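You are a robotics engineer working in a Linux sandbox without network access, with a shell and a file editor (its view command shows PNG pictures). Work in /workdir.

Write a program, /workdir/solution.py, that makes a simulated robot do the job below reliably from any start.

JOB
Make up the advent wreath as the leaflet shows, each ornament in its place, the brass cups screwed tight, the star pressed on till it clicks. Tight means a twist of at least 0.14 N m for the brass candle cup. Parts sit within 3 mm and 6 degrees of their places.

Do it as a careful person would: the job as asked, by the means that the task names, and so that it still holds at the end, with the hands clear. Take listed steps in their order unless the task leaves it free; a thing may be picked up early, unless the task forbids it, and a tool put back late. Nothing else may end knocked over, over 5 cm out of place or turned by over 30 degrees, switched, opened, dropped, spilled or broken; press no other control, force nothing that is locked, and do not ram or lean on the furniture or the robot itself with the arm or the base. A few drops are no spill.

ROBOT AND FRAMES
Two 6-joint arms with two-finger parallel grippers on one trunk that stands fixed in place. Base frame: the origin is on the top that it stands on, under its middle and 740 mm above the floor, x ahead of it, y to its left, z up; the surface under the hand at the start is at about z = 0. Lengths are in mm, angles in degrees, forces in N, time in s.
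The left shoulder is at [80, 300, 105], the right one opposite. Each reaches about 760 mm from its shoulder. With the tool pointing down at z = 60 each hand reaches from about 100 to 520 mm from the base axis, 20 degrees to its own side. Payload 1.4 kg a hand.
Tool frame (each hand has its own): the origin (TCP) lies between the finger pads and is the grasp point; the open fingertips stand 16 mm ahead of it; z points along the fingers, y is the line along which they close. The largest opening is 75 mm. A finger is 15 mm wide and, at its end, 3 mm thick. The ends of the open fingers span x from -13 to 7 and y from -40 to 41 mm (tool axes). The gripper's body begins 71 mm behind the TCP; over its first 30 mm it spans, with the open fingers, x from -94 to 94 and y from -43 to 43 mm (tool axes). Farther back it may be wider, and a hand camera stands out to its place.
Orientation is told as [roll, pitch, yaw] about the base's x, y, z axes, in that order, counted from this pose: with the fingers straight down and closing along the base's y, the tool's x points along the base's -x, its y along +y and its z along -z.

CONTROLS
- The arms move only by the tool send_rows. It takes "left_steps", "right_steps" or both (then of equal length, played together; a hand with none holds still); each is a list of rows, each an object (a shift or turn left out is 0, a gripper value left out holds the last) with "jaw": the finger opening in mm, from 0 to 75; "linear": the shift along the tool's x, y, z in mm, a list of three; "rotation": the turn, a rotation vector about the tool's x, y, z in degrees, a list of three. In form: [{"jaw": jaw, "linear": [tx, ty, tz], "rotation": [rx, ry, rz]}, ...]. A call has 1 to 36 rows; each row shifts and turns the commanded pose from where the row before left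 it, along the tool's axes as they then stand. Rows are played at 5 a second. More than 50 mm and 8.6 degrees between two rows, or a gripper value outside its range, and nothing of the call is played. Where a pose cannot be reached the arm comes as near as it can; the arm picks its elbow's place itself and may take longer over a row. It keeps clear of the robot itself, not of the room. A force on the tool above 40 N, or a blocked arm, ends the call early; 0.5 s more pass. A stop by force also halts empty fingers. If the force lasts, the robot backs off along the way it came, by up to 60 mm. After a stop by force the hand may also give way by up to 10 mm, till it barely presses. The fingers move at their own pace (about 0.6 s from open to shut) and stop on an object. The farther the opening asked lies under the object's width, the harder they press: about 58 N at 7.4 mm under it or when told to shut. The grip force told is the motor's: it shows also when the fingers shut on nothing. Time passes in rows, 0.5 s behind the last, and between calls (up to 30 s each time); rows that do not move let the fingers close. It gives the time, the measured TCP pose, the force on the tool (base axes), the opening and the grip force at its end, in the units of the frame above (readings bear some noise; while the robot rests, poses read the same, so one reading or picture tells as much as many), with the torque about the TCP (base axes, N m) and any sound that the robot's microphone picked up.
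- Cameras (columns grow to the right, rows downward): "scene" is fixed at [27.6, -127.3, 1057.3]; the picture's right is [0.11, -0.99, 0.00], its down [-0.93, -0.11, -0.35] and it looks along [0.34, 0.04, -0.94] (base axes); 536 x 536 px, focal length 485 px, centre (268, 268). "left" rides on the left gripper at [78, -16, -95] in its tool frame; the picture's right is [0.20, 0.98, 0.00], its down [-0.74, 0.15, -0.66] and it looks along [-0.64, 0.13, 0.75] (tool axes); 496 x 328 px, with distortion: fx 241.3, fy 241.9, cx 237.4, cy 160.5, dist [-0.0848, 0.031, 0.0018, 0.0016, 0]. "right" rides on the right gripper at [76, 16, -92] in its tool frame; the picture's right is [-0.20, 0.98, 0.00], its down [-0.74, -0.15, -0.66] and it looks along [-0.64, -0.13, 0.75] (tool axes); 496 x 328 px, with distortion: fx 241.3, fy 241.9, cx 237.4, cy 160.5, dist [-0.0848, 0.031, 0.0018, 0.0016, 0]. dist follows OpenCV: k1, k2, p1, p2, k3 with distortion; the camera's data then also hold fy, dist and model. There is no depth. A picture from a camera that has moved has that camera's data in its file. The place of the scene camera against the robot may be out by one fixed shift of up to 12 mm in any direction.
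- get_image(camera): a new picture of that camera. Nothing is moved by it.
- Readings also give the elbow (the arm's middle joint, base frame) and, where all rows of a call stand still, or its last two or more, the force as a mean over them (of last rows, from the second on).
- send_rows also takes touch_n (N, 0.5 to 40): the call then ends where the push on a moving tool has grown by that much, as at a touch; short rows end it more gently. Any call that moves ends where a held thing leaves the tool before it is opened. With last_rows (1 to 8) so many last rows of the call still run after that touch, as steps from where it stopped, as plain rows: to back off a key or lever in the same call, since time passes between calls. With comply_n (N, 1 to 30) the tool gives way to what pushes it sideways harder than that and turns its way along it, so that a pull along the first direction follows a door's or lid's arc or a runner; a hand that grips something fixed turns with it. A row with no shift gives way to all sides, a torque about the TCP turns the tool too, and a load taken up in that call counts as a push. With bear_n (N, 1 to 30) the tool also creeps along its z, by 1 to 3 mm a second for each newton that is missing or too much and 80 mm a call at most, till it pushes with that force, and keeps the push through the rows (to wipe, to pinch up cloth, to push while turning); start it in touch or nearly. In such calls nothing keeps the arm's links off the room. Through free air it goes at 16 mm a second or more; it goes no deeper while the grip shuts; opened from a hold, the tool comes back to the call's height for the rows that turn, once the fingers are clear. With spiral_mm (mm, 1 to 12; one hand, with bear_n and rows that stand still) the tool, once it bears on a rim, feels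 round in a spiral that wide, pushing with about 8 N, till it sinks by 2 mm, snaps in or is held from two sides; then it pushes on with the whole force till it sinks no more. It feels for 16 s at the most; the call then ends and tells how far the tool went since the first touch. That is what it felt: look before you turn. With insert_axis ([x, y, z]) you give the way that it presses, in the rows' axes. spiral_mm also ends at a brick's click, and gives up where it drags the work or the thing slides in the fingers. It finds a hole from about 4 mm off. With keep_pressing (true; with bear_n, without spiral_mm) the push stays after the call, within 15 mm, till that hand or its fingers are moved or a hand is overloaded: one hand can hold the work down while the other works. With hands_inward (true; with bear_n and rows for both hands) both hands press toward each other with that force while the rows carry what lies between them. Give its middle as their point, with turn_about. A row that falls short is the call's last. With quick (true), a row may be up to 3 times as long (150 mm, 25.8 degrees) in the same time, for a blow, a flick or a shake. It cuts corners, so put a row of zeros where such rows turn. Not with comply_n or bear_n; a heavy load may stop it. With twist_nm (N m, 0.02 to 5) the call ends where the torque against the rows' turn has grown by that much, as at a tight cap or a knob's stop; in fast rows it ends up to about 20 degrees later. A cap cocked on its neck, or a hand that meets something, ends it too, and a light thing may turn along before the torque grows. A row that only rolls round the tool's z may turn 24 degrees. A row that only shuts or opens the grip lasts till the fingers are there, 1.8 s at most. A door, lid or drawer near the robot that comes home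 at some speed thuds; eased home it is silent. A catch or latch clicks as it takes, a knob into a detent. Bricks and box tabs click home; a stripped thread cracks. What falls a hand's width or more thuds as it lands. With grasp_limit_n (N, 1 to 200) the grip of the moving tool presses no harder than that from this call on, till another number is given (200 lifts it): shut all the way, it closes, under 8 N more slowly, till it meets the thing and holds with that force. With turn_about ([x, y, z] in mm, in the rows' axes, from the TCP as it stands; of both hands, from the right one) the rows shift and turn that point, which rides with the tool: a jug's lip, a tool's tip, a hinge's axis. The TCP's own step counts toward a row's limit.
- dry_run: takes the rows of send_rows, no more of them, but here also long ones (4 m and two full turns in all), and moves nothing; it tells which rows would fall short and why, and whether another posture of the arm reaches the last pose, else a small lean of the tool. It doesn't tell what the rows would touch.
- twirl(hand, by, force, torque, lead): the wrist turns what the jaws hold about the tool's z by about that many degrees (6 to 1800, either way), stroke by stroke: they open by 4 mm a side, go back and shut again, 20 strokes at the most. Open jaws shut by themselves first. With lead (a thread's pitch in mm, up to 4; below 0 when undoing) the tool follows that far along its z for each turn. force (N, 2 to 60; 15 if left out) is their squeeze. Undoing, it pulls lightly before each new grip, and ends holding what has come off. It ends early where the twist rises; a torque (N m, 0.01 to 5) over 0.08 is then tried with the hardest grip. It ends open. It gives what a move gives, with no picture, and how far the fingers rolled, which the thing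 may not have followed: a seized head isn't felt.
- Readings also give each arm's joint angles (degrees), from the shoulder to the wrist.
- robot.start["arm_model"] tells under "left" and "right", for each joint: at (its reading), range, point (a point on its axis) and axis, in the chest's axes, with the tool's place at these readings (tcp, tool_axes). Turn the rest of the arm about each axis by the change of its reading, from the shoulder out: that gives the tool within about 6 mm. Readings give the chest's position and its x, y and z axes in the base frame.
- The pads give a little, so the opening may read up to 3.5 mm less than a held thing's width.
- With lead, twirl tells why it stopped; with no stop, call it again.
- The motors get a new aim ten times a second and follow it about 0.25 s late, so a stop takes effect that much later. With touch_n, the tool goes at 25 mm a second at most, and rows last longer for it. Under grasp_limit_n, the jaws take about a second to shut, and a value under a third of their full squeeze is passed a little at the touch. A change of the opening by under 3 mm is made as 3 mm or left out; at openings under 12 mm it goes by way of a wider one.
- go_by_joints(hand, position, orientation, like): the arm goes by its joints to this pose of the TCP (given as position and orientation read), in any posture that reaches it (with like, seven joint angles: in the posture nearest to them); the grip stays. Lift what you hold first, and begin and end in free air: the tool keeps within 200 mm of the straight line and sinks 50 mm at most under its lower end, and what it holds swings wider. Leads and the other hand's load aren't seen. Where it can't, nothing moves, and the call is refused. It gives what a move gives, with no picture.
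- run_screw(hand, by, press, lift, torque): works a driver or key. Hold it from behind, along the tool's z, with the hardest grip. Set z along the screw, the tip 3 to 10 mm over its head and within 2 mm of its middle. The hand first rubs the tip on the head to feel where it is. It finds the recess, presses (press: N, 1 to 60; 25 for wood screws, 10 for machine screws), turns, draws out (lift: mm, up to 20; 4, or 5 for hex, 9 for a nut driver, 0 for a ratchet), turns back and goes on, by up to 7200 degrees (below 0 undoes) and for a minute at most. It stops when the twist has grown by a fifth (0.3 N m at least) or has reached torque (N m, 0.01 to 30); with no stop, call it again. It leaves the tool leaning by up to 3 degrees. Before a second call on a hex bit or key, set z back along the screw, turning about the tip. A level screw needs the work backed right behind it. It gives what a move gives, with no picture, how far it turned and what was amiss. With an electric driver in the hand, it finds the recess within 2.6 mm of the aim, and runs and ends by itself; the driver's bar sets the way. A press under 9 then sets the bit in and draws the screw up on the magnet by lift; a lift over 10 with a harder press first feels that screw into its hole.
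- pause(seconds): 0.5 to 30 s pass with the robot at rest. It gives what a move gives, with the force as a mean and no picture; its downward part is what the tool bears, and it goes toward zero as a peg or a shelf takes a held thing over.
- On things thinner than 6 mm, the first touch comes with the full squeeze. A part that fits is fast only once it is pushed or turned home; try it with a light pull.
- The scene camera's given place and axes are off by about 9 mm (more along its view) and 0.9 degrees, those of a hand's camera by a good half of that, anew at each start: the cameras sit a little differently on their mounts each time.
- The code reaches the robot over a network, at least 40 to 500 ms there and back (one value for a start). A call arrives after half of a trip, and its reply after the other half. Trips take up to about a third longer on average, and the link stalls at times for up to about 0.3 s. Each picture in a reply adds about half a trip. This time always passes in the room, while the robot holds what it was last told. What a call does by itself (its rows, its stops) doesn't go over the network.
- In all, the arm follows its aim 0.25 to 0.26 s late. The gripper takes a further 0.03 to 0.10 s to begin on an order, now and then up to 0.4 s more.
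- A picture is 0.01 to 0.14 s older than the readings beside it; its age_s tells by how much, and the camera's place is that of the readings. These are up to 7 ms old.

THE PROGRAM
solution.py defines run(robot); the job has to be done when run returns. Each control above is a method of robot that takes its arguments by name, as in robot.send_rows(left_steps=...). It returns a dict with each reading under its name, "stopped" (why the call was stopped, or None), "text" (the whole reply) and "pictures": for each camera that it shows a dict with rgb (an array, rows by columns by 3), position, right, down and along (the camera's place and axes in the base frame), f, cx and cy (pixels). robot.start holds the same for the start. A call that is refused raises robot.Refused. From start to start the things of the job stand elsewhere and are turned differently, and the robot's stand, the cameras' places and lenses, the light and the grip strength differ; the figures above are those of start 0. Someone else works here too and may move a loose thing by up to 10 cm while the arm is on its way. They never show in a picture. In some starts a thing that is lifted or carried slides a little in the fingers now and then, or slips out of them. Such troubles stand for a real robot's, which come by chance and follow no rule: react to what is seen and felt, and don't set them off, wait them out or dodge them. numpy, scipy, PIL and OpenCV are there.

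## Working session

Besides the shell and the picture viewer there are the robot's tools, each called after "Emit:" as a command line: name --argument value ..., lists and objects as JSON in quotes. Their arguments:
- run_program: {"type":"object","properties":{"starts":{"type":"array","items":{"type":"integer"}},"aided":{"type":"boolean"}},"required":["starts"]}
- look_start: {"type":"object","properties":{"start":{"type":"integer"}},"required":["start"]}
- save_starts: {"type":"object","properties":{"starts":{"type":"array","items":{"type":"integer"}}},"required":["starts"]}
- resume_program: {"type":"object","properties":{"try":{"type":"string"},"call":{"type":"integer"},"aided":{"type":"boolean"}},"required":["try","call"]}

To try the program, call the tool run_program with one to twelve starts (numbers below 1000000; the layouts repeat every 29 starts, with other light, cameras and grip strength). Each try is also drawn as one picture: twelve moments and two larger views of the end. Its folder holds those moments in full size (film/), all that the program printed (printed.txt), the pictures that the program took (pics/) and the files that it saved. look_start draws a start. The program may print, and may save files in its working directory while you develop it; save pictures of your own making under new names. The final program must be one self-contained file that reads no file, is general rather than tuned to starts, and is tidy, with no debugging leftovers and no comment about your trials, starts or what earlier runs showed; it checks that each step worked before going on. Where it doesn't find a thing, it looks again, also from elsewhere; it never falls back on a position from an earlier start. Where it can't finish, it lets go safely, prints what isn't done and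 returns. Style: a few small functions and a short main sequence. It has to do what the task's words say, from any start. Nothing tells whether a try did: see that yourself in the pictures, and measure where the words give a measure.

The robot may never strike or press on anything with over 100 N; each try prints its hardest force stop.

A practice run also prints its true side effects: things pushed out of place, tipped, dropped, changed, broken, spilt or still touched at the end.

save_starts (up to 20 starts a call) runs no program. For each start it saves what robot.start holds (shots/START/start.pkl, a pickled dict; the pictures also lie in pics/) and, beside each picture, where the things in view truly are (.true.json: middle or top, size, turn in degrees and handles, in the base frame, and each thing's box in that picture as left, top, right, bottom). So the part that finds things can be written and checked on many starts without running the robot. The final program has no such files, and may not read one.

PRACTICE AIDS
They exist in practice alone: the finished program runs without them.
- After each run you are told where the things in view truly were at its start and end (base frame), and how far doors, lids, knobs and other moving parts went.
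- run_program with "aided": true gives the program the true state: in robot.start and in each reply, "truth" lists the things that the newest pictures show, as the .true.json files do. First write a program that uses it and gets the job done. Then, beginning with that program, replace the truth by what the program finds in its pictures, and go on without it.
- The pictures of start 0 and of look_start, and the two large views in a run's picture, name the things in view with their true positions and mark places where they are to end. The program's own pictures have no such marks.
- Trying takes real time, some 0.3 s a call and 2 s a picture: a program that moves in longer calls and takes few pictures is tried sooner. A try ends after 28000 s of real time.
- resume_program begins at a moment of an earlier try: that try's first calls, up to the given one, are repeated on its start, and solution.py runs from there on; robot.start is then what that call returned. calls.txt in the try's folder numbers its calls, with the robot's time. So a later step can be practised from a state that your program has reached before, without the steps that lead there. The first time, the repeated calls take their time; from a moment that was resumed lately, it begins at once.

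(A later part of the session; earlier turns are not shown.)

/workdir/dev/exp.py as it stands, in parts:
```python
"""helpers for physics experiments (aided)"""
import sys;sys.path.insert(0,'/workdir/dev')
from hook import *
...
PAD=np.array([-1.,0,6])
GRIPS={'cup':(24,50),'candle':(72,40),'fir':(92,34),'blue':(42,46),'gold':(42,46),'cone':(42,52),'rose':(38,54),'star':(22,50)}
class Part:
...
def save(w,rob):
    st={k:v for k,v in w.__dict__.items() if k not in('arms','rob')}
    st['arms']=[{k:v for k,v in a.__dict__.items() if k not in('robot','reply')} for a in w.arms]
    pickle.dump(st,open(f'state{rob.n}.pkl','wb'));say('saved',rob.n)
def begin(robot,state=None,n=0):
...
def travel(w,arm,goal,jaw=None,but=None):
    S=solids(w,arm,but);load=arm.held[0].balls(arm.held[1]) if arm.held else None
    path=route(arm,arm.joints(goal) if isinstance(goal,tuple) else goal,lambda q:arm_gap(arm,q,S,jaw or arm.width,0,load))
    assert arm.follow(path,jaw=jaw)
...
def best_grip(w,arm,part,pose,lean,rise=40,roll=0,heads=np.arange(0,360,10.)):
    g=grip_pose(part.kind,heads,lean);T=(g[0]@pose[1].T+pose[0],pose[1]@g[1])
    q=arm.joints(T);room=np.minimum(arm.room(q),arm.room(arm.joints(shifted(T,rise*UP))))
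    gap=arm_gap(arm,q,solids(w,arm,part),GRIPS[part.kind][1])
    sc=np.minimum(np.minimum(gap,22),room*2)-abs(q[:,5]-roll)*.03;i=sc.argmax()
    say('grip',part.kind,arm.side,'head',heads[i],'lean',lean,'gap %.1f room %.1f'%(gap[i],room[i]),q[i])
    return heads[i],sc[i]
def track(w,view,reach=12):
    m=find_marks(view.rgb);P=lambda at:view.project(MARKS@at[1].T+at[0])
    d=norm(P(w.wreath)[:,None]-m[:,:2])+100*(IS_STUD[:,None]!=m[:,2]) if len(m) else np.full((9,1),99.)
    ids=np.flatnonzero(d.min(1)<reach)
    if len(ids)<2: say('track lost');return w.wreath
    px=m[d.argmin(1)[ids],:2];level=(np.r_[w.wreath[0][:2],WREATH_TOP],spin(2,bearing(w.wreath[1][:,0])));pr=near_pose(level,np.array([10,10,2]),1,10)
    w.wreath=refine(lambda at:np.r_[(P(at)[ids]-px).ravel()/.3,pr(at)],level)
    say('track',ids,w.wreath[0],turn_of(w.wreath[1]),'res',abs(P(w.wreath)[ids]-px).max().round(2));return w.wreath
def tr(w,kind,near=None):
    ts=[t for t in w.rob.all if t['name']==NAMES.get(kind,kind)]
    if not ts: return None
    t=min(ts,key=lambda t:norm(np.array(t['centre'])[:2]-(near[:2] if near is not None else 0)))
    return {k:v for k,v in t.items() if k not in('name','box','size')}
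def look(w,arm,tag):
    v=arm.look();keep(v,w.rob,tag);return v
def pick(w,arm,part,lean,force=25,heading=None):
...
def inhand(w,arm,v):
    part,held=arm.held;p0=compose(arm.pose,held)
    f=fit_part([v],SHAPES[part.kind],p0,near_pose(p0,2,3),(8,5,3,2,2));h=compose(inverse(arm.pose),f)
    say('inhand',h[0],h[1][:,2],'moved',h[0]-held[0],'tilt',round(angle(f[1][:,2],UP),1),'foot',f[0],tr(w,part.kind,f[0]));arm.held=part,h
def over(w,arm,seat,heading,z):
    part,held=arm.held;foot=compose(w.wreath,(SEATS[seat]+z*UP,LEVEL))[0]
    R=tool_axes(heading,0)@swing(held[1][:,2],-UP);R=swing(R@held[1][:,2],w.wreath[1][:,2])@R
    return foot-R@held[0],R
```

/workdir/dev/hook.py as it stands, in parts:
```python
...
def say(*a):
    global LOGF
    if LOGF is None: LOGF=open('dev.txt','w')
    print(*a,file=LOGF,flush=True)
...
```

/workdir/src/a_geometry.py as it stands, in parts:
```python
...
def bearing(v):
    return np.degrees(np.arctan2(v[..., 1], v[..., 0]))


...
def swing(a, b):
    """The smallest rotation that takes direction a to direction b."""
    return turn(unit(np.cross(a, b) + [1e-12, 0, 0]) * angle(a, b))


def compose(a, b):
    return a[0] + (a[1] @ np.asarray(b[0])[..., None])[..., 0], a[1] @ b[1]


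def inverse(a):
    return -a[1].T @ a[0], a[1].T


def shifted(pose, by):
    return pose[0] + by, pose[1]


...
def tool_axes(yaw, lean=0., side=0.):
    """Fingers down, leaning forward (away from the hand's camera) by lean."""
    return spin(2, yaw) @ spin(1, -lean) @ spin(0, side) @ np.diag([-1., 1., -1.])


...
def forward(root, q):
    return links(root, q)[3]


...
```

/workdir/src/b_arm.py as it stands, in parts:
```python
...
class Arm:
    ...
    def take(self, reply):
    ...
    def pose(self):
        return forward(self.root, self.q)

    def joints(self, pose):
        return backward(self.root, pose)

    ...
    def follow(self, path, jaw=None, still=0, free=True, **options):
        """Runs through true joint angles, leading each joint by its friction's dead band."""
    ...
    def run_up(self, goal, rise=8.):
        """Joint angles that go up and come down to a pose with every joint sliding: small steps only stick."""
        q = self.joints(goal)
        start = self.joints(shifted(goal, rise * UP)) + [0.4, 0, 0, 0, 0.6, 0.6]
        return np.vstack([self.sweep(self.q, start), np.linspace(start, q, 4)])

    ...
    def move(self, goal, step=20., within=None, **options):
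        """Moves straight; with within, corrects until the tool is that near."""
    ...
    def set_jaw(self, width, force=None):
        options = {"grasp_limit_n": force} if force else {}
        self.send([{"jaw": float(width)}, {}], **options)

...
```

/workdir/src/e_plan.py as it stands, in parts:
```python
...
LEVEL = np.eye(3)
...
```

Emit:
resume_program --try "014_start21" --call 69 --aided true

```text
start 21: the program ran to its end; ended at 174 s after 54 calls; force stops 0; side effects: wreath cup0 is still touched; picture: runs/016_start21/film.png
truly, at the start (base frame, mm): wreath base middle [295.0, 43.0, 21.0], turned -90.0 degrees; red advent candle middle [355.0, 385.0, 58.0], turned -90.0 degrees; red advent candle middle [355.0, 335.0, 58.0], turned -90.0 degrees; red advent candle middle [355.0, 285.0, 58.0], turned -90.0 degrees; red advent candle middle [355.0, 235.0, 58.0], turned -90.0 degrees; pink rose pick middle [268.0, -260.0, 33.0], turned -92.0 degrees; gold bauble pick middle [473.0, -294.0, 28.0], turned 161.0 degrees; pine cone pick middle [335.0, -402.0, 31.0], turned 93.0 degrees; blue bauble pick middle [419.0, -282.0, 28.0], turned -17.0 degrees; tall wooden fir middle [445.0, -196.0, 57.0], turned -70.0 degrees; brass candle cup middle [264.0, 418.0, 23.0], turned -171.0 degrees; brass candle cup middle [179.0, 294.0, 15.0], turned 17.0 degrees; brass candle cup middle [191.0, 412.0, 15.0], turned -9.0 degrees; brass candle cup middle [434.0, 321.0, 15.0], turned -19.0 degrees; tree star middle [441.0, -125.0, 6.0], turned -88.0 degrees; candle board middle [315.0, 310.0, 13.0], turned -90.0 degrees
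truly, at the end (base frame, mm): wreath base middle [295.0, 43.0, 21.0], turned -90.0 degrees; red advent candle middle [355.0, 385.0, 58.0], turned -90.0 degrees; red advent candle middle [355.0, 335.0, 58.0], turned -90.0 degrees; red advent candle middle [355.0, 285.0, 58.0], turned -90.0 degrees; red advent candle middle [355.0, 235.0, 58.0], turned -90.0 degrees; pink rose pick middle [268.0, -260.0, 33.0], turned -92.0 degrees; gold bauble pick middle [473.0, -294.0, 28.0], turned 161.0 degrees; pine cone pick middle [335.0, -402.0, 31.0], turned 93.0 degrees; blue bauble pick middle [419.0, -282.0, 28.0], turned -17.0 degrees; tall wooden fir middle [445.0, -196.0, 57.0], turned -70.0 degrees; brass candle cup middle [252.0, 95.0, 51.0], turned -154.0 degrees; brass candle cup middle [179.0, 294.0, 15.0], turned 17.0 degrees; brass candle cup middle [191.0, 412.0, 15.0], turned -9.0 degrees; brass candle cup middle [434.0, 321.0, 15.0], turned -19.0 degrees; tree star middle [441.0, -125.0, 6.0], turned -88.0 degrees; candle board middle [315.0, 310.0, 13.0], turned -90.0 degrees
```

```bash
cd /workdir; ls runs | tail -1; cat runs/016*/dev.txt | cut -c1-400
```

```text
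016_start21
back foot [ 0.56 -0.69  6.25] f [2.6, -3.1, 0.9] [0.03, 0.02, -0.02] w 35.5 roll -77 {'centre': [252.0, 95.0, 53.0], 'yaw': 11.0, 'tilt': 0, 'foot_top_z': [38.0, 68.0]} [295.0, 43.0, 21.0] -90.0 None []
track [0 4 8] [298.73  42.89  34.32] [ 0.    0.29 -0.25] res 0.01
shut foot [-0.56 -0.52  5.33] f [0.3, -0.2, 2.9] [0.38, 0.16, -0.05] w 25.8 roll -77 {'centre': [252.0, 95.0, 53.0], 'yaw': 10.0, 'tilt': 0, 'foot_top_z': [38.0, 68.0]} [295.0, 43.0, 21.0] -90.0 None []
turned foot [ 0.71 -0.18  5.36] f [-2.6, 2.3, 1.8] [0.25, 0.01, 0.11] w 25.5 roll -49 {'centre': [252.0, 95.0, 53.0], 'yaw': -22.0, 'tilt': 0, 'foot_top_z': [38.0, 68.0]} [295.0, 43.0, 21.0] -90.0 None []
turned foot [ 1.2  -1.07  5.56] f [-1.9, 1.7, 1.0] [0.23, -0.02, 0.1] w 25.5 roll -23 {'centre': [252.0, 95.0, 52.0], 'yaw': -53.0, 'tilt': 0, 'foot_top_z': [37.0, 68.0]} [295.0, 43.0, 21.0] -90.0 None []
turned foot [ 0.98 -1.38  5.55] f [-1.3, 2.2, 2.3] [0.06, -0.1, 0.09] w 25.5 roll 2 {'centre': [252.0, 95.0, 52.0], 'yaw': -83.0, 'tilt': 0, 'foot_top_z': [37.0, 67.0]} [295.0, 43.0, 21.0] -90.0 None []
turned foot [ 0.85 -1.86  5.92] f [1.2, -2.8, 2.2] [-0.12, -0.21, 0.06] w 25.5 roll 27 {'centre': [252.0, 95.0, 52.0], 'yaw': -113.0, 'tilt': 0, 'foot_top_z': [37.0, 67.0]} [295.0, 43.0, 21.0] -90.0 None []
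turned foot [ 0.82 -2.39  5.65] f [1.4, -2.7, 4.2] [-0.09, -0.06, 0.07] w 25.5 roll 53 {'centre': [252.0, 95.0, 52.0], 'yaw': -143.0, 'tilt': 0, 'foot_top_z': [37.0, 67.0]} [295.0, 43.0, 21.0] -90.0 None []
turned foot [ 0.16 -2.44  5.67] f [1.4, -2.3, 4.5] [-0.37, -0.17, 0.08] w 25.5 roll 81 {'centre': [252.0, 95.0, 52.0], 'yaw': -173.0, 'tilt': 0, 'foot_top_z': [37.0, 67.0]} [295.0, 43.0, 21.0] -90.0 None []
back foot [0.53 0.14 5.54] f [-1.4, 0.8, -1.3] [-0.09, -0.02, -0.06] w 36.5 roll -76 {'centre': [252.0, 95.0, 52.0], 'yaw': -162.0, 'tilt': 0, 'foot_top_z': [37.0, 67.0]} [295.0, 43.0, 21.0] -90.0 None []
track [0 4 8] [298.26  42.63  34.18] [ 0.    0.37 -0.33] res 0.04
shut foot [ 0.17 -0.38  4.85] f [1.2, 1.2, 3.5] [0.18, 0.17, -0.04] w 26.4 roll -77 {'centre': [252.0, 95.0, 52.0], 'yaw': -163.0, 'tilt': 0, 'foot_top_z': [37.0, 67.0]} [295.0, 43.0, 21.0] -90.0 None []
turned foot [ 0.43 -0.45  4.88] f [-0.9, 0.2, 3.0] [0.62, 0.07, 0.1] w 26.2 roll -49 {'centre': [252.0, 95.0, 52.0], 'yaw': 168.0, 'tilt': 0, 'foot_top_z': [37.0, 67.0]} [295.0, 43.0, 21.0] -90.0 None []
turned foot [ 0.41 -0.53  4.95] f [-3.7, 3.1, 1.7] [0.11, -0.17, 0.11] w 26.2 roll -23 {'centre': [252.0, 95.0, 52.0], 'yaw': 137.0, 'tilt': 0, 'foot_top_z': [37.0, 67.0]} [295.0, 43.0, 21.0] -90.0 None []
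turned foot [ 0.73 -0.58  5.24] f [-5.4, 4.7, -0.3] [-0.02, -0.27, 0.12] w 26.2 roll 2 {'centre': [252.0, 95.0, 52.0], 'yaw': 106.0, 'tilt': 0, 'foot_top_z': [37.0, 67.0]} [295.0, 43.0, 21.0] -90.0 None []
turned foot [ 1.07 -1.12  5.19] f [1.5, -2.4, 3.5] [-0.1, -0.2, 0.07] w 26.0 roll 27 {'centre': [252.0, 95.0, 52.0], 'yaw': 77.0, 'tilt': 0, 'foot_top_z': [37.0, 67.0]} [295.0, 43.0, 21.0] -90.0 None []
turned foot [ 1.3  -1.4   5.33] f [1.1, -1.3, 4.3] [-0.25, -0.26, 0.05] w 26.0 roll 53 {'centre': [252.0, 95.0, 52.0], 'yaw': 47.0, 'tilt': 0, 'foot_top_z': [37.0, 67.0]} [295.0, 43.0, 21.0] -90.0 None []
turned foot [ 1.08 -1.76  5.15] f [1.1, -1.5, 4.3] [-0.35, -0.02, 0.12] w 26.0 roll 81 {'centre': [252.0, 95.0, 52.0], 'yaw': 17.0, 'tilt': 0, 'foot_top_z': [37.0, 67.0]} [295.0, 43.0, 21.0] -90.0 None []
back foot [-0.13  0.13  5.7 ] f [2.8, -2.5, 0.9] [0.01, 0.0, -0.08] w 36.1 roll -76 {'centre': [252.0, 95.0, 52.0], 'yaw': 24.0, 'tilt': 0, 'foot_top_z': [37.0, 67.0]} [295.0, 43.0, 21.0] -90.0 None []
track [0 4 8] [298.56  42.87  34.26] [ 0.    0.29 -0.29] res 0.05
shut foot [ 0.2  -0.08  4.51] f [0.5, 1.0, 3.5] [0.22, 0.06, -0.04] w 26.4 roll -77 {'centre': [252.0, 95.0, 52.0], 'yaw': 24.0, 'tilt': 0, 'foot_top_z': [37.0, 67.0]} [295.0, 43.0, 21.0] -90.0 None []
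turned foot [ 0.42 -0.55  4.42] f [-0.6, 2.0, 2.5] [0.25, 0.12, 0.14] w 26.4 roll -49 {'centre': [252.0, 95.0, 52.0], 'yaw': -6.0, 'tilt': 0, 'foot_top_z': [37.0, 67.0]} [295.0, 43.0, 21.0] -90.0 None []
turned foot [ 0.75 -0.82  4.53] f [-2.4, 2.5, 1.4] [0.13, -0.08, 0.11] w 26.4 roll -23 {'centre': [252.0, 95.0, 52.0], 'yaw': -36.0, 'tilt': 0, 'foot_top_z': [36.0, 67.0]} [295.0, 43.0, 21.0] -90.0 None []
turned foot [ 0.79 -1.08  4.71] f [-2.6, 2.7, 2.6] [0.07, -0.06, 0.06] w 26.4 roll 3 {'centre': [252.0, 95.0, 51.0], 'yaw': -66.0, 'tilt': 0, 'foot_top_z': [36.0, 66.0]} [295.0, 43.0, 21.0] -90.0 None []
turned foot [ 1.2  -0.84  4.97] f [3.0, -4.7, 4.7] [0.03, -0.28, 0.13] w 26.2 roll 28 {'centre': [252.0, 95.0, 51.0], 'yaw': -95.0, 'tilt': 0, 'foot_top_z': [36.0, 66.0]} [295.0, 43.0, 21.0] -90.0 None []
turned foot [ 1.17 -1.75  4.71] f [0.5, -3.4, 4.1] [0.05, -0.12, 0.11] w 26.2 roll 54 {'centre': [252.0, 95.0, 51.0], 'yaw': -125.0, 'tilt': 0, 'foot_top_z': [36.0, 66.0]} [295.0, 43.0, 21.0] -90.0 None []
turned foot [ 0.75 -1.81  4.84] f [0.8, -1.8, 3.3] [-0.31, -0.18, 0.12] w 26.2 roll 81 {'centre': [252.0, 95.0, 51.0], 'yaw': -154.0, 'tilt': 0, 'foot_top_z': [36.0, 66.0]} [295.0, 43.0, 21.0] -90.0 None []
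```

```bash
cd /workdir; cat > solution.py <<'E'
import sys;sys.path.insert(0,'/workdir/dev')
from exp import *
def run(robot):
    w=begin(robot,'/workdir/runs/014_start21/state69.pkl',123);L,R=w.arms;rob=w.rob;seat=3;h=-140
    L.take(robot.start);L.command=forward(L.read_root,L.read_q)
    def foot(): return compose(inverse(w.wreath),compose(L.pose,L.held[1]))[0]-SEATS[seat]
    def rep(tag):
        r=L.reply;st=r['stopped'];ex=[ (k,x) for k,x in r.items() if 'sound' in k or 'hear' in k]
        v=look(w,L,tag);say(tag,'foot',foot(),'f',r['left_ft_force'],r['left_ft_torque'],'w',L.width,'roll %.0f'%L.q[5],tr(w,'cup',L.pose[0]),tr(w,'wreath base')['centre'],tr(w,'wreath base')['yaw'],st,ex);return v
    for stroke in range(3):
        L.set_jaw(40)
        L.follow([L.joints(over(w,L,seat,a,6)) for a in np.linspace(h,40,28)[1:]]);h=40
        v=rep('back');track(w,v)
        L.follow(L.run_up(over(w,L,seat,h,4),8));L.set_jaw(0,40);rep('shut');w.h=h;save(w,rob)
        off=np.r_[foot()[:2],0];z=foot()[2]-2
        for k in range(6):
            ok=L.follow([L.joints(shifted(over(w,L,seat,a,z),off)) for a in np.linspace(h,h-30,9)[1:]],free=False,twist_nm=0.2);h-=30;rep('turned')
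            if not ok:
                h=bearing(-L.pose[1][:,0])
                for j in range(8):
                    L.follow([L.joints(shifted(over(w,L,seat,a,z),off)) for a in np.linspace(h,h-3,3)[1:]],free=False);h-=3;rep('more')
                return
E
```

```text
(no output)
```

Emit:
resume_program --try "016_start21" --call 123 --aided true

```text
start 21: the program ran to its end; ended at 256 s after 54 calls; force stops 0; side effects: wreath cup0 is still touched; picture: runs/017_start21/film.png
truly, at the start (base frame, mm): wreath base middle [295.0, 43.0, 21.0], turned -90.0 degrees; red advent candle middle [355.0, 385.0, 58.0], turned -90.0 degrees; red advent candle middle [355.0, 335.0, 58.0], turned -90.0 degrees; red advent candle middle [355.0, 285.0, 58.0], turned -90.0 degrees; red advent candle middle [355.0, 235.0, 58.0], turned -90.0 degrees; pink rose pick middle [268.0, -260.0, 33.0], turned -92.0 degrees; gold bauble pick middle [473.0, -294.0, 28.0], turned 161.0 degrees; pine cone pick middle [335.0, -402.0, 31.0], turned 93.0 degrees; blue bauble pick middle [419.0, -282.0, 28.0], turned -17.0 degrees; tall wooden fir middle [445.0, -196.0, 57.0], turned -70.0 degrees; brass candle cup middle [264.0, 418.0, 23.0], turned -171.0 degrees; brass candle cup middle [179.0, 294.0, 15.0], turned 17.0 degrees; brass candle cup middle [191.0, 412.0, 15.0], turned -9.0 degrees; brass candle cup middle [434.0, 321.0, 15.0], turned -19.0 degrees; tree star middle [441.0, -125.0, 6.0], turned -88.0 degrees; candle board middle [315.0, 310.0, 13.0], turned -90.0 degrees
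truly, at the end (base frame, mm): wreath base middle [295.0, 43.0, 21.0], turned -90.0 degrees; red advent candle middle [355.0, 385.0, 58.0], turned -90.0 degrees; red advent candle middle [355.0, 335.0, 58.0], turned -90.0 degrees; red advent candle middle [355.0, 285.0, 58.0], turned -90.0 degrees; red advent candle middle [355.0, 235.0, 58.0], turned -90.0 degrees; pink rose pick middle [268.0, -260.0, 33.0], turned -92.0 degrees; gold bauble pick middle [473.0, -294.0, 28.0], turned 161.0 degrees; pine cone pick middle [335.0, -402.0, 31.0], turned 93.0 degrees; blue bauble pick middle [419.0, -282.0, 28.0], turned -17.0 degrees; tall wooden fir middle [445.0, -196.0, 57.0], turned -70.0 degrees; brass candle cup middle [252.0, 95.0, 50.0], turned 42.0 degrees; brass candle cup middle [179.0, 294.0, 15.0], turned 17.0 degrees; brass candle cup middle [191.0, 412.0, 15.0], turned -9.0 degrees; brass candle cup middle [434.0, 321.0, 15.0], turned -19.0 degrees; tree star middle [441.0, -125.0, 6.0], turned -88.0 degrees; candle board middle [315.0, 310.0, 13.0], turned -90.0 degrees
```

```bash
cd /workdir; ls runs | tail -1; cat runs/017*/dev.txt | cut -c1-400
```

```text
017_start21
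back foot [0.06 1.9  2.17] f [3.1, -3.1, 0.7] [0.02, 0.03, -0.02] w 40.3 roll -76 {'centre': [252.0, 95.0, 51.0], 'yaw': -139.0, 'tilt': 0, 'foot_top_z': [36.0, 66.0]} [295.0, 43.0, 21.0] -90.0 None []
track [0 2 4 8] [298.42  42.83  34.71] [ 0.07  0.3  -0.32] res 0.17
shut foot [-0.78 -0.78  0.94] f [0.0, 0.4, 2.2] [0.07, 0.03, -0.06] w 36.5 roll -76 {'centre': [252.0, 95.0, 51.0], 'yaw': -132.0, 'tilt': 0, 'foot_top_z': [36.0, 66.0]} [295.0, 43.0, 21.0] -90.0 None []
saved 129
turned foot [-1.56 -0.39  0.71] f [0.7, 1.1, 2.6] [0.03, 0.03, 0.06] w 36.3 roll -48 {'centre': [252.0, 95.0, 51.0], 'yaw': -159.0, 'tilt': 0, 'foot_top_z': [36.0, 66.0]} [295.0, 43.0, 21.0] -90.0 None []
turned foot [-1.39  0.21  1.02] f [-1.9, 2.7, 0.1] [-0.01, 0.03, 0.09] w 36.3 roll -22 {'centre': [252.0, 95.0, 51.0], 'yaw': 171.0, 'tilt': 0, 'foot_top_z': [36.0, 66.0]} [295.0, 43.0, 21.0] -90.0 None []
turned foot [-0.61  0.92  1.12] f [0.4, 3.1, 2.0] [-0.23, 0.11, 0.08] w 36.3 roll 3 {'centre': [252.0, 95.0, 51.0], 'yaw': 142.0, 'tilt': 0, 'foot_top_z': [36.0, 66.0]} [295.0, 43.0, 21.0] -90.0 None []
turned foot [0.57 0.96 1.37] f [4.3, -3.8, 2.7] [-0.09, 0.23, 0.09] w 36.3 roll 28 {'centre': [252.0, 95.0, 51.0], 'yaw': 112.0, 'tilt': 0, 'foot_top_z': [36.0, 66.0]} [295.0, 43.0, 21.0] -90.0 None []
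turned foot [1.68 0.28 0.98] f [3.0, -3.0, 3.6] [0.1, 0.25, 0.08] w 36.3 roll 54 {'centre': [252.0, 95.0, 51.0], 'yaw': 81.0, 'tilt': 0, 'foot_top_z': [36.0, 66.0]} [295.0, 43.0, 21.0] -90.0 None []
turned foot [ 2.53 -0.41  0.8 ] f [2.8, -2.7, 3.6] [0.11, 0.14, 0.07] w 36.3 roll 82 {'centre': [252.0, 95.0, 51.0], 'yaw': 52.0, 'tilt': 0, 'foot_top_z': [36.0, 66.0]} [295.0, 43.0, 21.0] -90.0 None []
back foot [0.16 0.46 3.87] f [3.9, -2.6, 0.5] [0.03, 0.0, -0.08] w 40.3 roll -76 {'centre': [252.0, 95.0, 51.0], 'yaw': 53.0, 'tilt': 0, 'foot_top_z': [36.0, 66.0]} [295.0, 43.0, 21.0] -90.0 None []
track [0 2 4 8] [298.23  42.55  34.84] [ 0.04  0.39 -0.28] res 0.17
shut foot [-2.29  1.68  2.21] f [-0.4, 0.9, 2.2] [0.21, 0.23, 0.02] w 31.4 roll -77 {'centre': [252.0, 95.0, 51.0], 'yaw': 52.0, 'tilt': 0, 'foot_top_z': [36.0, 66.0]} [295.0, 43.0, 21.0] -90.0 None []
saved 147
turned foot [-1.21  2.33  2.33] f [-2.3, 1.4, 1.3] [0.3, 0.11, 0.09] w 31.5 roll -49 {'centre': [252.0, 95.0, 51.0], 'yaw': 22.0, 'tilt': 0, 'foot_top_z': [36.0, 66.0]} [295.0, 43.0, 21.0] -90.0 None []
turned foot [ 0.14 -0.09  3.92] f [-2.6, 1.9, 2.3] [0.23, -0.03, 0.08] w 26.2 roll -23 {'centre': [252.0, 95.0, 51.0], 'yaw': -10.0, 'tilt': 0, 'foot_top_z': [36.0, 66.0]} [295.0, 43.0, 21.0] -90.0 None []
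turned foot [0.15 0.15 3.71] f [-2.3, 2.2, 1.1] [0.03, -0.02, 0.12] w 26.0 roll 3 {'centre': [252.0, 95.0, 51.0], 'yaw': -41.0, 'tilt': 0, 'foot_top_z': [35.0, 66.0]} [295.0, 43.0, 21.0] -90.0 None []
turned foot [ 0.83 -0.17  3.95] f [0.7, -0.2, 3.1] [-0.06, 0.03, 0.06] w 25.8 roll 28 {'centre': [252.0, 95.0, 50.0], 'yaw': -72.0, 'tilt': 0, 'foot_top_z': [35.0, 65.0]} [295.0, 43.0, 21.0] -90.0 None []
turned foot [ 1.43 -0.62  4.08] f [5.4, -4.2, 4.1] [0.06, 0.16, 0.0] w 25.8 roll 54 {'centre': [252.0, 95.0, 50.0], 'yaw': -103.0, 'tilt': 0, 'foot_top_z': [35.0, 65.0]} [295.0, 43.0, 21.0] -90.0 None []
turned foot [ 1.69 -0.71  3.41] f [1.6, -1.8, 2.7] [-0.18, -0.02, 0.09] w 25.5 roll 81 {'centre': [252.0, 95.0, 50.0], 'yaw': -138.0, 'tilt': 0, 'foot_top_z': [35.0, 65.0]} [295.0, 43.0, 21.0] -90.0 None []
back foot [0.32 0.51 4.5 ] f [2.5, -2.4, 1.2] [0.04, 0.06, -0.01] w 40.5 roll -76 {'centre': [252.0, 95.0, 50.0], 'yaw': -137.0, 'tilt': 0, 'foot_top_z': [35.0, 65.0]} [295.0, 43.0, 21.0] -90.0 None []
track [0 2 4 8] [298.46  42.6   34.57] [ 0.09  0.35 -0.27] res 0.15
shut foot [0.35 0.26 2.77] f [0.1, 0.5, 2.5] [0.23, 0.21, -0.1] w 25.6 roll -77 {'centre': [252.0, 95.0, 50.0], 'yaw': -138.0, 'tilt': 0, 'foot_top_z': [35.0, 65.0]} [295.0, 43.0, 21.0] -90.0 None []
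saved 165
turned foot [0.61 0.67 2.79] f [-4.8, 2.1, -0.4] [0.21, -0.12, 0.1] w 25.5 roll -49 {'centre': [252.0, 95.0, 50.0], 'yaw': -168.0, 'tilt': 0, 'foot_top_z': [35.0, 65.0]} [295.0, 43.0, 21.0] -90.0 None []
turned foot [0.56 0.38 2.99] f [-2.7, 1.8, 1.0] [0.08, -0.07, 0.1] w 25.5 roll -23 {'centre': [252.0, 95.0, 50.0], 'yaw': 162.0, 'tilt': 0, 'foot_top_z': [35.0, 65.0]} [295.0, 43.0, 21.0] -90.0 None []
turned foot [ 0.55 -0.08  3.1 ] f [-4.8, 3.9, -0.2] [0.01, -0.3, 0.09] w 25.5 roll 3 {'centre': [252.0, 95.0, 50.0], 'yaw': 132.0, 'tilt': 0, 'foot_top_z': [35.0, 65.0]} [295.0, 43.0, 21.0] -90.0 None []
turned foot [ 0.68 -0.85  3.54] f [0.3, -0.6, 1.2] [-0.17, -0.28, 0.09] w 25.5 roll 28 {'centre': [252.0, 95.0, 50.0], 'yaw': 102.0, 'tilt': 0, 'foot_top_z': [35.0, 65.0]} [295.0, 43.0, 21.0] -90.0 None []
turned foot [ 0.93 -1.44  3.46] f [2.4, -3.3, 3.5] [0.0, 0.07, 0.08] w 25.5 roll 54 {'centre': [252.0, 95.0, 50.0], 'yaw': 71.0, 'tilt': 0, 'foot_top_z': [35.0, 65.0]} [295.0, 43.0, 21.0] -90.0 None []
turned foot [ 0.58 -1.57  3.29] f [1.9, -3.0, 2.3] [-0.03, 0.06, 0.08] w 25.5 roll 81 {'centre': [252.0, 95.0, 50.0], 'yaw': 42.0, 'tilt': 0, 'foot_top_z': [35.0, 65.0]} [295.0, 43.0, 21.0] -90.0 None []
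```

```bash
cd /workdir; cat > solution.py <<'E'
import sys;sys.path.insert(0,'/workdir/dev')
from exp import *
def run(robot):
    w=begin(robot,'/workdir/runs/017_start21/state165.pkl',165);L,R=w.arms;rob=w.rob;seat=3;h=40
    def foot(): return compose(inverse(w.wreath),compose(L.pose,L.held[1]))[0]-SEATS[seat]
    def rep(tag):
        r=L.reply;st=r['stopped'];ex=[ (k,x) for k,x in r.items() if 'sound' in k or 'hear' in k]
        v=look(w,L,tag);say(tag,'foot',foot(),'f',r['left_ft_force'],r['left_ft_torque'],'w',L.width,'roll %.1f'%L.q[5],tr(w,'cup',L.pose[0]),tr(w,'wreath base')['centre'],tr(w,'wreath base')['yaw'],st,ex);return v
    for stroke in range(5):
        if stroke:
            L.set_jaw(40)
            L.follow([L.joints(over(w,L,seat,a,7)) for a in np.linspace(h,40,28)[1:]]);h=40
            v=rep('back');track(w,v)
            L.follow(L.run_up(over(w,L,seat,h,5),8));L.set_jaw(0,40);rep('shut');w.h=h;save(w,rob)
        off=np.r_[foot()[:2],0];z=foot()[2]-1
        ok=L.follow([L.joints(shifted(over(w,L,seat,a,z),off)) for a in np.linspace(h,h-200,36)[1:]],free=False,twist_nm=0.2);h-=200;rep('turned')
        if not ok:
                h=bearing(-L.pose[1][:,0])
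                for j in range(8):
                    L.follow([L.joints(shifted(over(w,L,seat,a,z),off)) for a in np.linspace(h,h-3,3)[1:]],free=False);h-=3;rep('more')
                return
E
```

```text
(no output)
```

Emit:
resume_program --try "017_start21" --call 165 --aided true

```text
start 21: the program ran to its end; ended at 295 s after 34 calls; force stops 0; side effects: wreath cup0 is still touched; picture: runs/018_start21/film.png
truly, at the start (base frame, mm): wreath base middle [295.0, 43.0, 21.0], turned -90.0 degrees; red advent candle middle [355.0, 385.0, 58.0], turned -90.0 degrees; red advent candle middle [355.0, 335.0, 58.0], turned -90.0 degrees; red advent candle middle [355.0, 285.0, 58.0], turned -90.0 degrees; red advent candle middle [355.0, 235.0, 58.0], turned -90.0 degrees; pink rose pick middle [268.0, -260.0, 33.0], turned -92.0 degrees; gold bauble pick middle [473.0, -294.0, 28.0], turned 161.0 degrees; pine cone pick middle [335.0, -402.0, 31.0], turned 93.0 degrees; blue bauble pick middle [419.0, -282.0, 28.0], turned -17.0 degrees; tall wooden fir middle [445.0, -196.0, 57.0], turned -70.0 degrees; brass candle cup middle [264.0, 418.0, 23.0], turned -171.0 degrees; brass candle cup middle [179.0, 294.0, 15.0], turned 17.0 degrees; brass candle cup middle [191.0, 412.0, 15.0], turned -9.0 degrees; brass candle cup middle [434.0, 321.0, 15.0], turned -19.0 degrees; tree star middle [441.0, -125.0, 6.0], turned -88.0 degrees; candle board middle [315.0, 310.0, 13.0], turned -90.0 degrees
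truly, at the end (base frame, mm): wreath base middle [295.0, 43.0, 21.0], turned -90.0 degrees; red advent candle middle [355.0, 385.0, 58.0], turned -90.0 degrees; red advent candle middle [355.0, 335.0, 58.0], turned -90.0 degrees; red advent candle middle [355.0, 285.0, 58.0], turned -90.0 degrees; red advent candle middle [355.0, 235.0, 58.0], turned -90.0 degrees; pink rose pick middle [268.0, -260.0, 33.0], turned -92.0 degrees; gold bauble pick middle [473.0, -294.0, 28.0], turned 161.0 degrees; pine cone pick middle [335.0, -402.0, 31.0], turned 93.0 degrees; blue bauble pick middle [419.0, -282.0, 28.0], turned -17.0 degrees; tall wooden fir middle [445.0, -196.0, 57.0], turned -70.0 degrees; brass candle cup middle [252.0, 95.0, 49.0], turned -176.0 degrees; brass candle cup middle [179.0, 294.0, 15.0], turned 17.0 degrees; brass candle cup middle [191.0, 412.0, 15.0], turned -9.0 degrees; brass candle cup middle [434.0, 321.0, 15.0], turned -19.0 degrees; tree star middle [441.0, -125.0, 6.0], turned -88.0 degrees; candle board middle [315.0, 310.0, 13.0], turned -90.0 degrees
```

```bash
cd /workdir; ls runs | tail -1; cat runs/018*/dev.txt | cut -c1-400
```

```text
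018_start21
turned foot [ 1.31 -0.76  3.14] f [0.7, -3.7, 2.9] [-0.24, 0.06, 0.07] w 25.5 roll 101.6 {'centre': [252.0, 95.0, 50.0], 'yaw': 21.0, 'tilt': 0, 'foot_top_z': [35.0, 65.0]} [295.0, 43.0, 21.0] -90.0 None []
back foot [0.17 0.54 6.36] f [4.5, -3.7, 2.0] [0.07, -0.07, -0.02] w 40.5 roll -76.5 {'centre': [252.0, 95.0, 50.0], 'yaw': 22.0, 'tilt': 0, 'foot_top_z': [35.0, 65.0]} [295.0, 43.0, 21.0] -90.0 None []
track [0 2 4 8] [298.16  42.87  34.88] [ 0.12  0.39 -0.37] res 0.17
shut foot [0.86 0.15 3.69] f [0.1, 0.9, 1.4] [0.2, 0.18, -0.04] w 26.4 roll -76.6 {'centre': [252.0, 95.0, 50.0], 'yaw': 22.0, 'tilt': 0, 'foot_top_z': [35.0, 65.0]} [295.0, 43.0, 21.0] -90.0 None []
saved 173
turned foot [ 1.79 -0.99  3.87] f [0.7, -3.9, 2.3] [-0.11, -0.07, 0.09] w 26.0 roll 101.1 {'centre': [252.0, 95.0, 49.0], 'yaw': -167.0, 'tilt': 0, 'foot_top_z': [34.0, 64.0]} [295.0, 43.0, 21.0] -90.0 None []
back foot [0.18 0.06 7.78] f [2.6, -1.9, 1.1] [0.0, 0.04, -0.02] w 40.1 roll -76.1 {'centre': [252.0, 95.0, 49.0], 'yaw': -167.0, 'tilt': 0, 'foot_top_z': [34.0, 64.0]} [295.0, 43.0, 21.0] -90.0 None []
track [0 2 4 8] [298.54  42.83  34.75] [ 0.11  0.35 -0.31] res 0.17
shut foot [ 0.05 -0.06  3.37] f [0.0, 1.1, 1.5] [0.16, 0.11, -0.02] w 26.0 roll -76.8 {'centre': [252.0, 95.0, 49.0], 'yaw': -167.0, 'tilt': 0, 'foot_top_z': [34.0, 64.0]} [295.0, 43.0, 21.0] -90.0 None []
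saved 181
   # 182 send_rows {'twist_nm': 0.2} [251.0, 92.8, 64.4] f [2.4, -1.9, 1.9] t [0.12, 0.04, 0.01] w 25.8 30.1 {'stopped': 'stopped in row 3 (left hand): the torque grew by the amount asked; the commanded pose is now the measured one', 'stopped in row 3 (left hand)': 'the torque grew by the amount asked; the commanded pose is now the measured one'}
turned foot [0.42 0.29 3.51] f [2.4, -1.9, 1.9] [0.12, 0.04, 0.01] w 25.8 roll -74.2 {'centre': [252.0, 95.0, 49.0], 'yaw': -173.0, 'tilt': 0, 'foot_top_z': [34.0, 64.0]} [295.0, 43.0, 21.0] -90.0 stopped in row 3 (left hand): the torque grew by the amount asked; the commanded pose is now the measured one []
more foot [0.32 0.02 3.4 ] f [-1.8, 2.1, -4.2] [0.07, 0.19, 0.23] w 25.8 roll -73.8 {'centre': [252.0, 95.0, 49.0], 'yaw': -173.0, 'tilt': 0, 'foot_top_z': [34.0, 64.0]} [295.0, 43.0, 21.0] -90.0 None []
more foot [0.65 0.09 3.34] f [-0.4, 1.7, -1.9] [0.05, 0.14, 0.33] w 25.8 roll -71.2 {'centre': [252.0, 95.0, 49.0], 'yaw': -175.0, 'tilt': 0, 'foot_top_z': [34.0, 64.0]} [295.0, 43.0, 21.0] -90.0 None []
more foot [0.6  0.01 3.46] f [-1.7, 2.1, -2.2] [0.21, 0.24, 0.43] w 25.8 roll -69.1 {'centre': [252.0, 95.0, 49.0], 'yaw': -176.0, 'tilt': 0, 'foot_top_z': [34.0, 64.0]} [295.0, 43.0, 21.0] -90.0 None []
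more foot [0.57 0.08 3.56] f [-2.3, 2.7, -3.2] [0.07, 0.15, 0.42] w 26.0 roll -65.9 {'centre': [252.0, 95.0, 49.0], 'yaw': -176.0, 'tilt': 0, 'foot_top_z': [34.0, 64.0]} [295.0, 43.0, 21.0] -90.0 None []
more foot [ 0.32 -0.14  3.65] f [-2.1, 2.8, -4.3] [0.18, 0.14, 0.38] w 26.2 roll -62.9 {'centre': [252.0, 95.0, 49.0], 'yaw': -176.0, 'tilt': 0, 'foot_top_z': [34.0, 64.0]} [295.0, 43.0, 21.0] -90.0 None []
more foot [ 0.46 -0.13  3.65] f [-2.0, 1.7, -2.9] [0.32, 0.2, 0.3] w 26.4 roll -60.0 {'centre': [252.0, 95.0, 49.0], 'yaw': -176.0, 'tilt': 0, 'foot_top_z': [34.0, 64.0]} [295.0, 43.0, 21.0] -90.0 None []
more foot [ 0.15 -0.28  3.82] f [-0.4, -0.5, -1.8] [0.25, 0.15, 0.24] w 26.4 roll -56.7 {'centre': [252.0, 95.0, 49.0], 'yaw': -176.0, 'tilt': 0, 'foot_top_z': [34.0, 64.0]} [295.0, 43.0, 21.0] -90.0 None []
more foot [ 0.25 -0.31  3.68] f [-0.9, 1.6, -0.8] [0.3, 0.18, 0.21] w 26.4 roll -54.2 {'centre': [252.0, 95.0, 49.0], 'yaw': -176.0, 'tilt': 0, 'foot_top_z': [34.0, 64.0]} [295.0, 43.0, 21.0] -90.0 None []
```

```bash
cd /workdir; cat >> dev/exp.py <<'E'
def over2(w,arm,seat,heading,lean,z):
    part,held=arm.held;foot=compose(w.wreath,(SEATS[seat]+z*UP,LEVEL))[0]
    R=tool_axes(heading,lean);R=swing(R@held[1][:,2],w.wreath[1][:,2])@R
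    return foot-R@held[0],R
def rep(w,A,seat,tag,kind):
    r=A.reply;st=r['stopped'];s=A.side
    f=compose(inverse(w.wreath),compose(A.pose,A.held[1]))[0]-SEATS[seat]
    v=look(w,A,tag);say(tag,'foot',f,'f',r[s+'_ft_force'],r[s+'_ft_torque'],'w',A.width,'roll %.0f'%A.q[5],tr(w,kind,A.pose[0]),tr(w,'wreath base')['centre'],st);return v
E
sed -i "s/'fir':(92,34)/'fir':(97,34)/" dev/exp.py
cat > solution.py <<'E'
import sys;sys.path.insert(0,'/workdir/dev')
from exp import *
def run(robot):
    w=begin(robot,'/workdir/runs/013_start21/state44.pkl',44);L,R=w.arms;rob=w.rob
    for kind,seat,lean,force in (('fir',8,25,25),('gold',6,20,12),('rose',4,20,12),('cone',0,25,12)):
        c=[p for p in w.parts if p.kind==kind][0]
        pick(w,R,c,lean,force)
        h,_=best_grip(w,R,c,compose(w.wreath,(SEATS[seat]-17*UP,LEVEL)),lean)
        foot=lambda:compose(inverse(w.wreath),compose(R.pose,R.held[1]))[0]-SEATS[seat]
        travel(w,R,over2(w,R,seat,h,lean,25));v=look(w,R,'over');track(w,v);inhand(w,R,v)
        R.move(over2(w,R,seat,h,lean,8));v=look(w,R,'over');track(w,v);inhand(w,R,v);w.h=h;save(w,rob)
        for k in range(4):
            R.follow(R.run_up(over2(w,R,seat,h,lean,-6),14),free=False);v=rep(w,R,seat,'down',kind);track(w,v);inhand(w,R,v);say(foot())
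            if foot()[2]<-2.5:break
        for z in (-12,-18,-24,-30):
            R.move(over2(w,R,seat,h,lean,z),step=3,free=False);v=rep(w,R,seat,'in %d'%z,kind)
        R.move(over2(w,R,seat,h,lean,foot()[2]),step=3,free=False)
        R.set_jaw(GRIPS[kind][1]);rep(w,R,seat,'open',kind)
        R.move((R.pose[0]-35*R.pose[1][:,2],R.pose[1]));rep(w,R,seat,'left',kind)
        c.pose=compose(w.wreath,(SEATS[seat]-17.6*UP,LEVEL));R.held=None;save(w,rob)
E
```

```text
(no output)
```

Emit:
resume_program --try "013_start21" --call 44 --aided true

```text
start 21: the program ran to its end; ended at 188 s after 122 calls; force stops 0; side effects: none; picture: runs/019_start21/film.png
truly, at the start (base frame, mm): wreath base middle [295.0, 43.0, 21.0], turned -90.0 degrees; red advent candle middle [355.0, 385.0, 58.0], turned -90.0 degrees; red advent candle middle [355.0, 335.0, 58.0], turned -90.0 degrees; red advent candle middle [355.0, 285.0, 58.0], turned -90.0 degrees; red advent candle middle [355.0, 235.0, 58.0], turned -90.0 degrees; pink rose pick middle [268.0, -260.0, 33.0], turned -92.0 degrees; gold bauble pick middle [473.0, -294.0, 28.0], turned 161.0 degrees; pine cone pick middle [335.0, -402.0, 31.0], turned 93.0 degrees; blue bauble pick middle [419.0, -282.0, 28.0], turned -17.0 degrees; tall wooden fir middle [445.0, -196.0, 57.0], turned -70.0 degrees; brass candle cup middle [264.0, 418.0, 23.0], turned -171.0 degrees; brass candle cup middle [179.0, 294.0, 15.0], turned 17.0 degrees; brass candle cup middle [191.0, 412.0, 15.0], turned -9.0 degrees; brass candle cup middle [434.0, 321.0, 15.0], turned -19.0 degrees; tree star middle [441.0, -125.0, 6.0], turned -88.0 degrees; candle board middle [315.0, 310.0, 13.0], turned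 -90.0 degrees
truly, at the end (base frame, mm): wreath base middle [295.0, 43.0, 21.0], turned -90.0 degrees; red advent candle middle [355.0, 385.0, 58.0], turned -90.0 degrees; red advent candle middle [355.0, 335.0, 58.0], turned -90.0 degrees; red advent candle middle [355.0, 285.0, 58.0], turned -90.0 degrees; red advent candle middle [355.0, 235.0, 58.0], turned -90.0 degrees; pink rose pick middle [234.0, 22.0, 44.0], turned -43.0 degrees; gold bauble pick middle [305.0, -32.0, 44.0], turned -149.0 degrees; pine cone pick middle [379.0, 43.0, 47.0], turned 148.0 degrees; blue bauble pick middle [419.0, -282.0, 28.0], turned -17.0 degrees; tall wooden fir middle [304.0, 42.0, 73.0], turned -29.0 degrees; brass candle cup middle [264.0, 418.0, 23.0], turned -171.0 degrees; brass candle cup middle [179.0, 294.0, 15.0], turned 17.0 degrees; brass candle cup middle [191.0, 412.0, 15.0], turned -9.0 degrees; brass candle cup middle [434.0, 321.0, 15.0], turned -19.0 degrees; tree star middle [441.0, -125.0, 6.0], turned -88.0 degrees; advent wreath leaflet middle [583.0, 30.0, 133.0], turned -90.0 degrees
```

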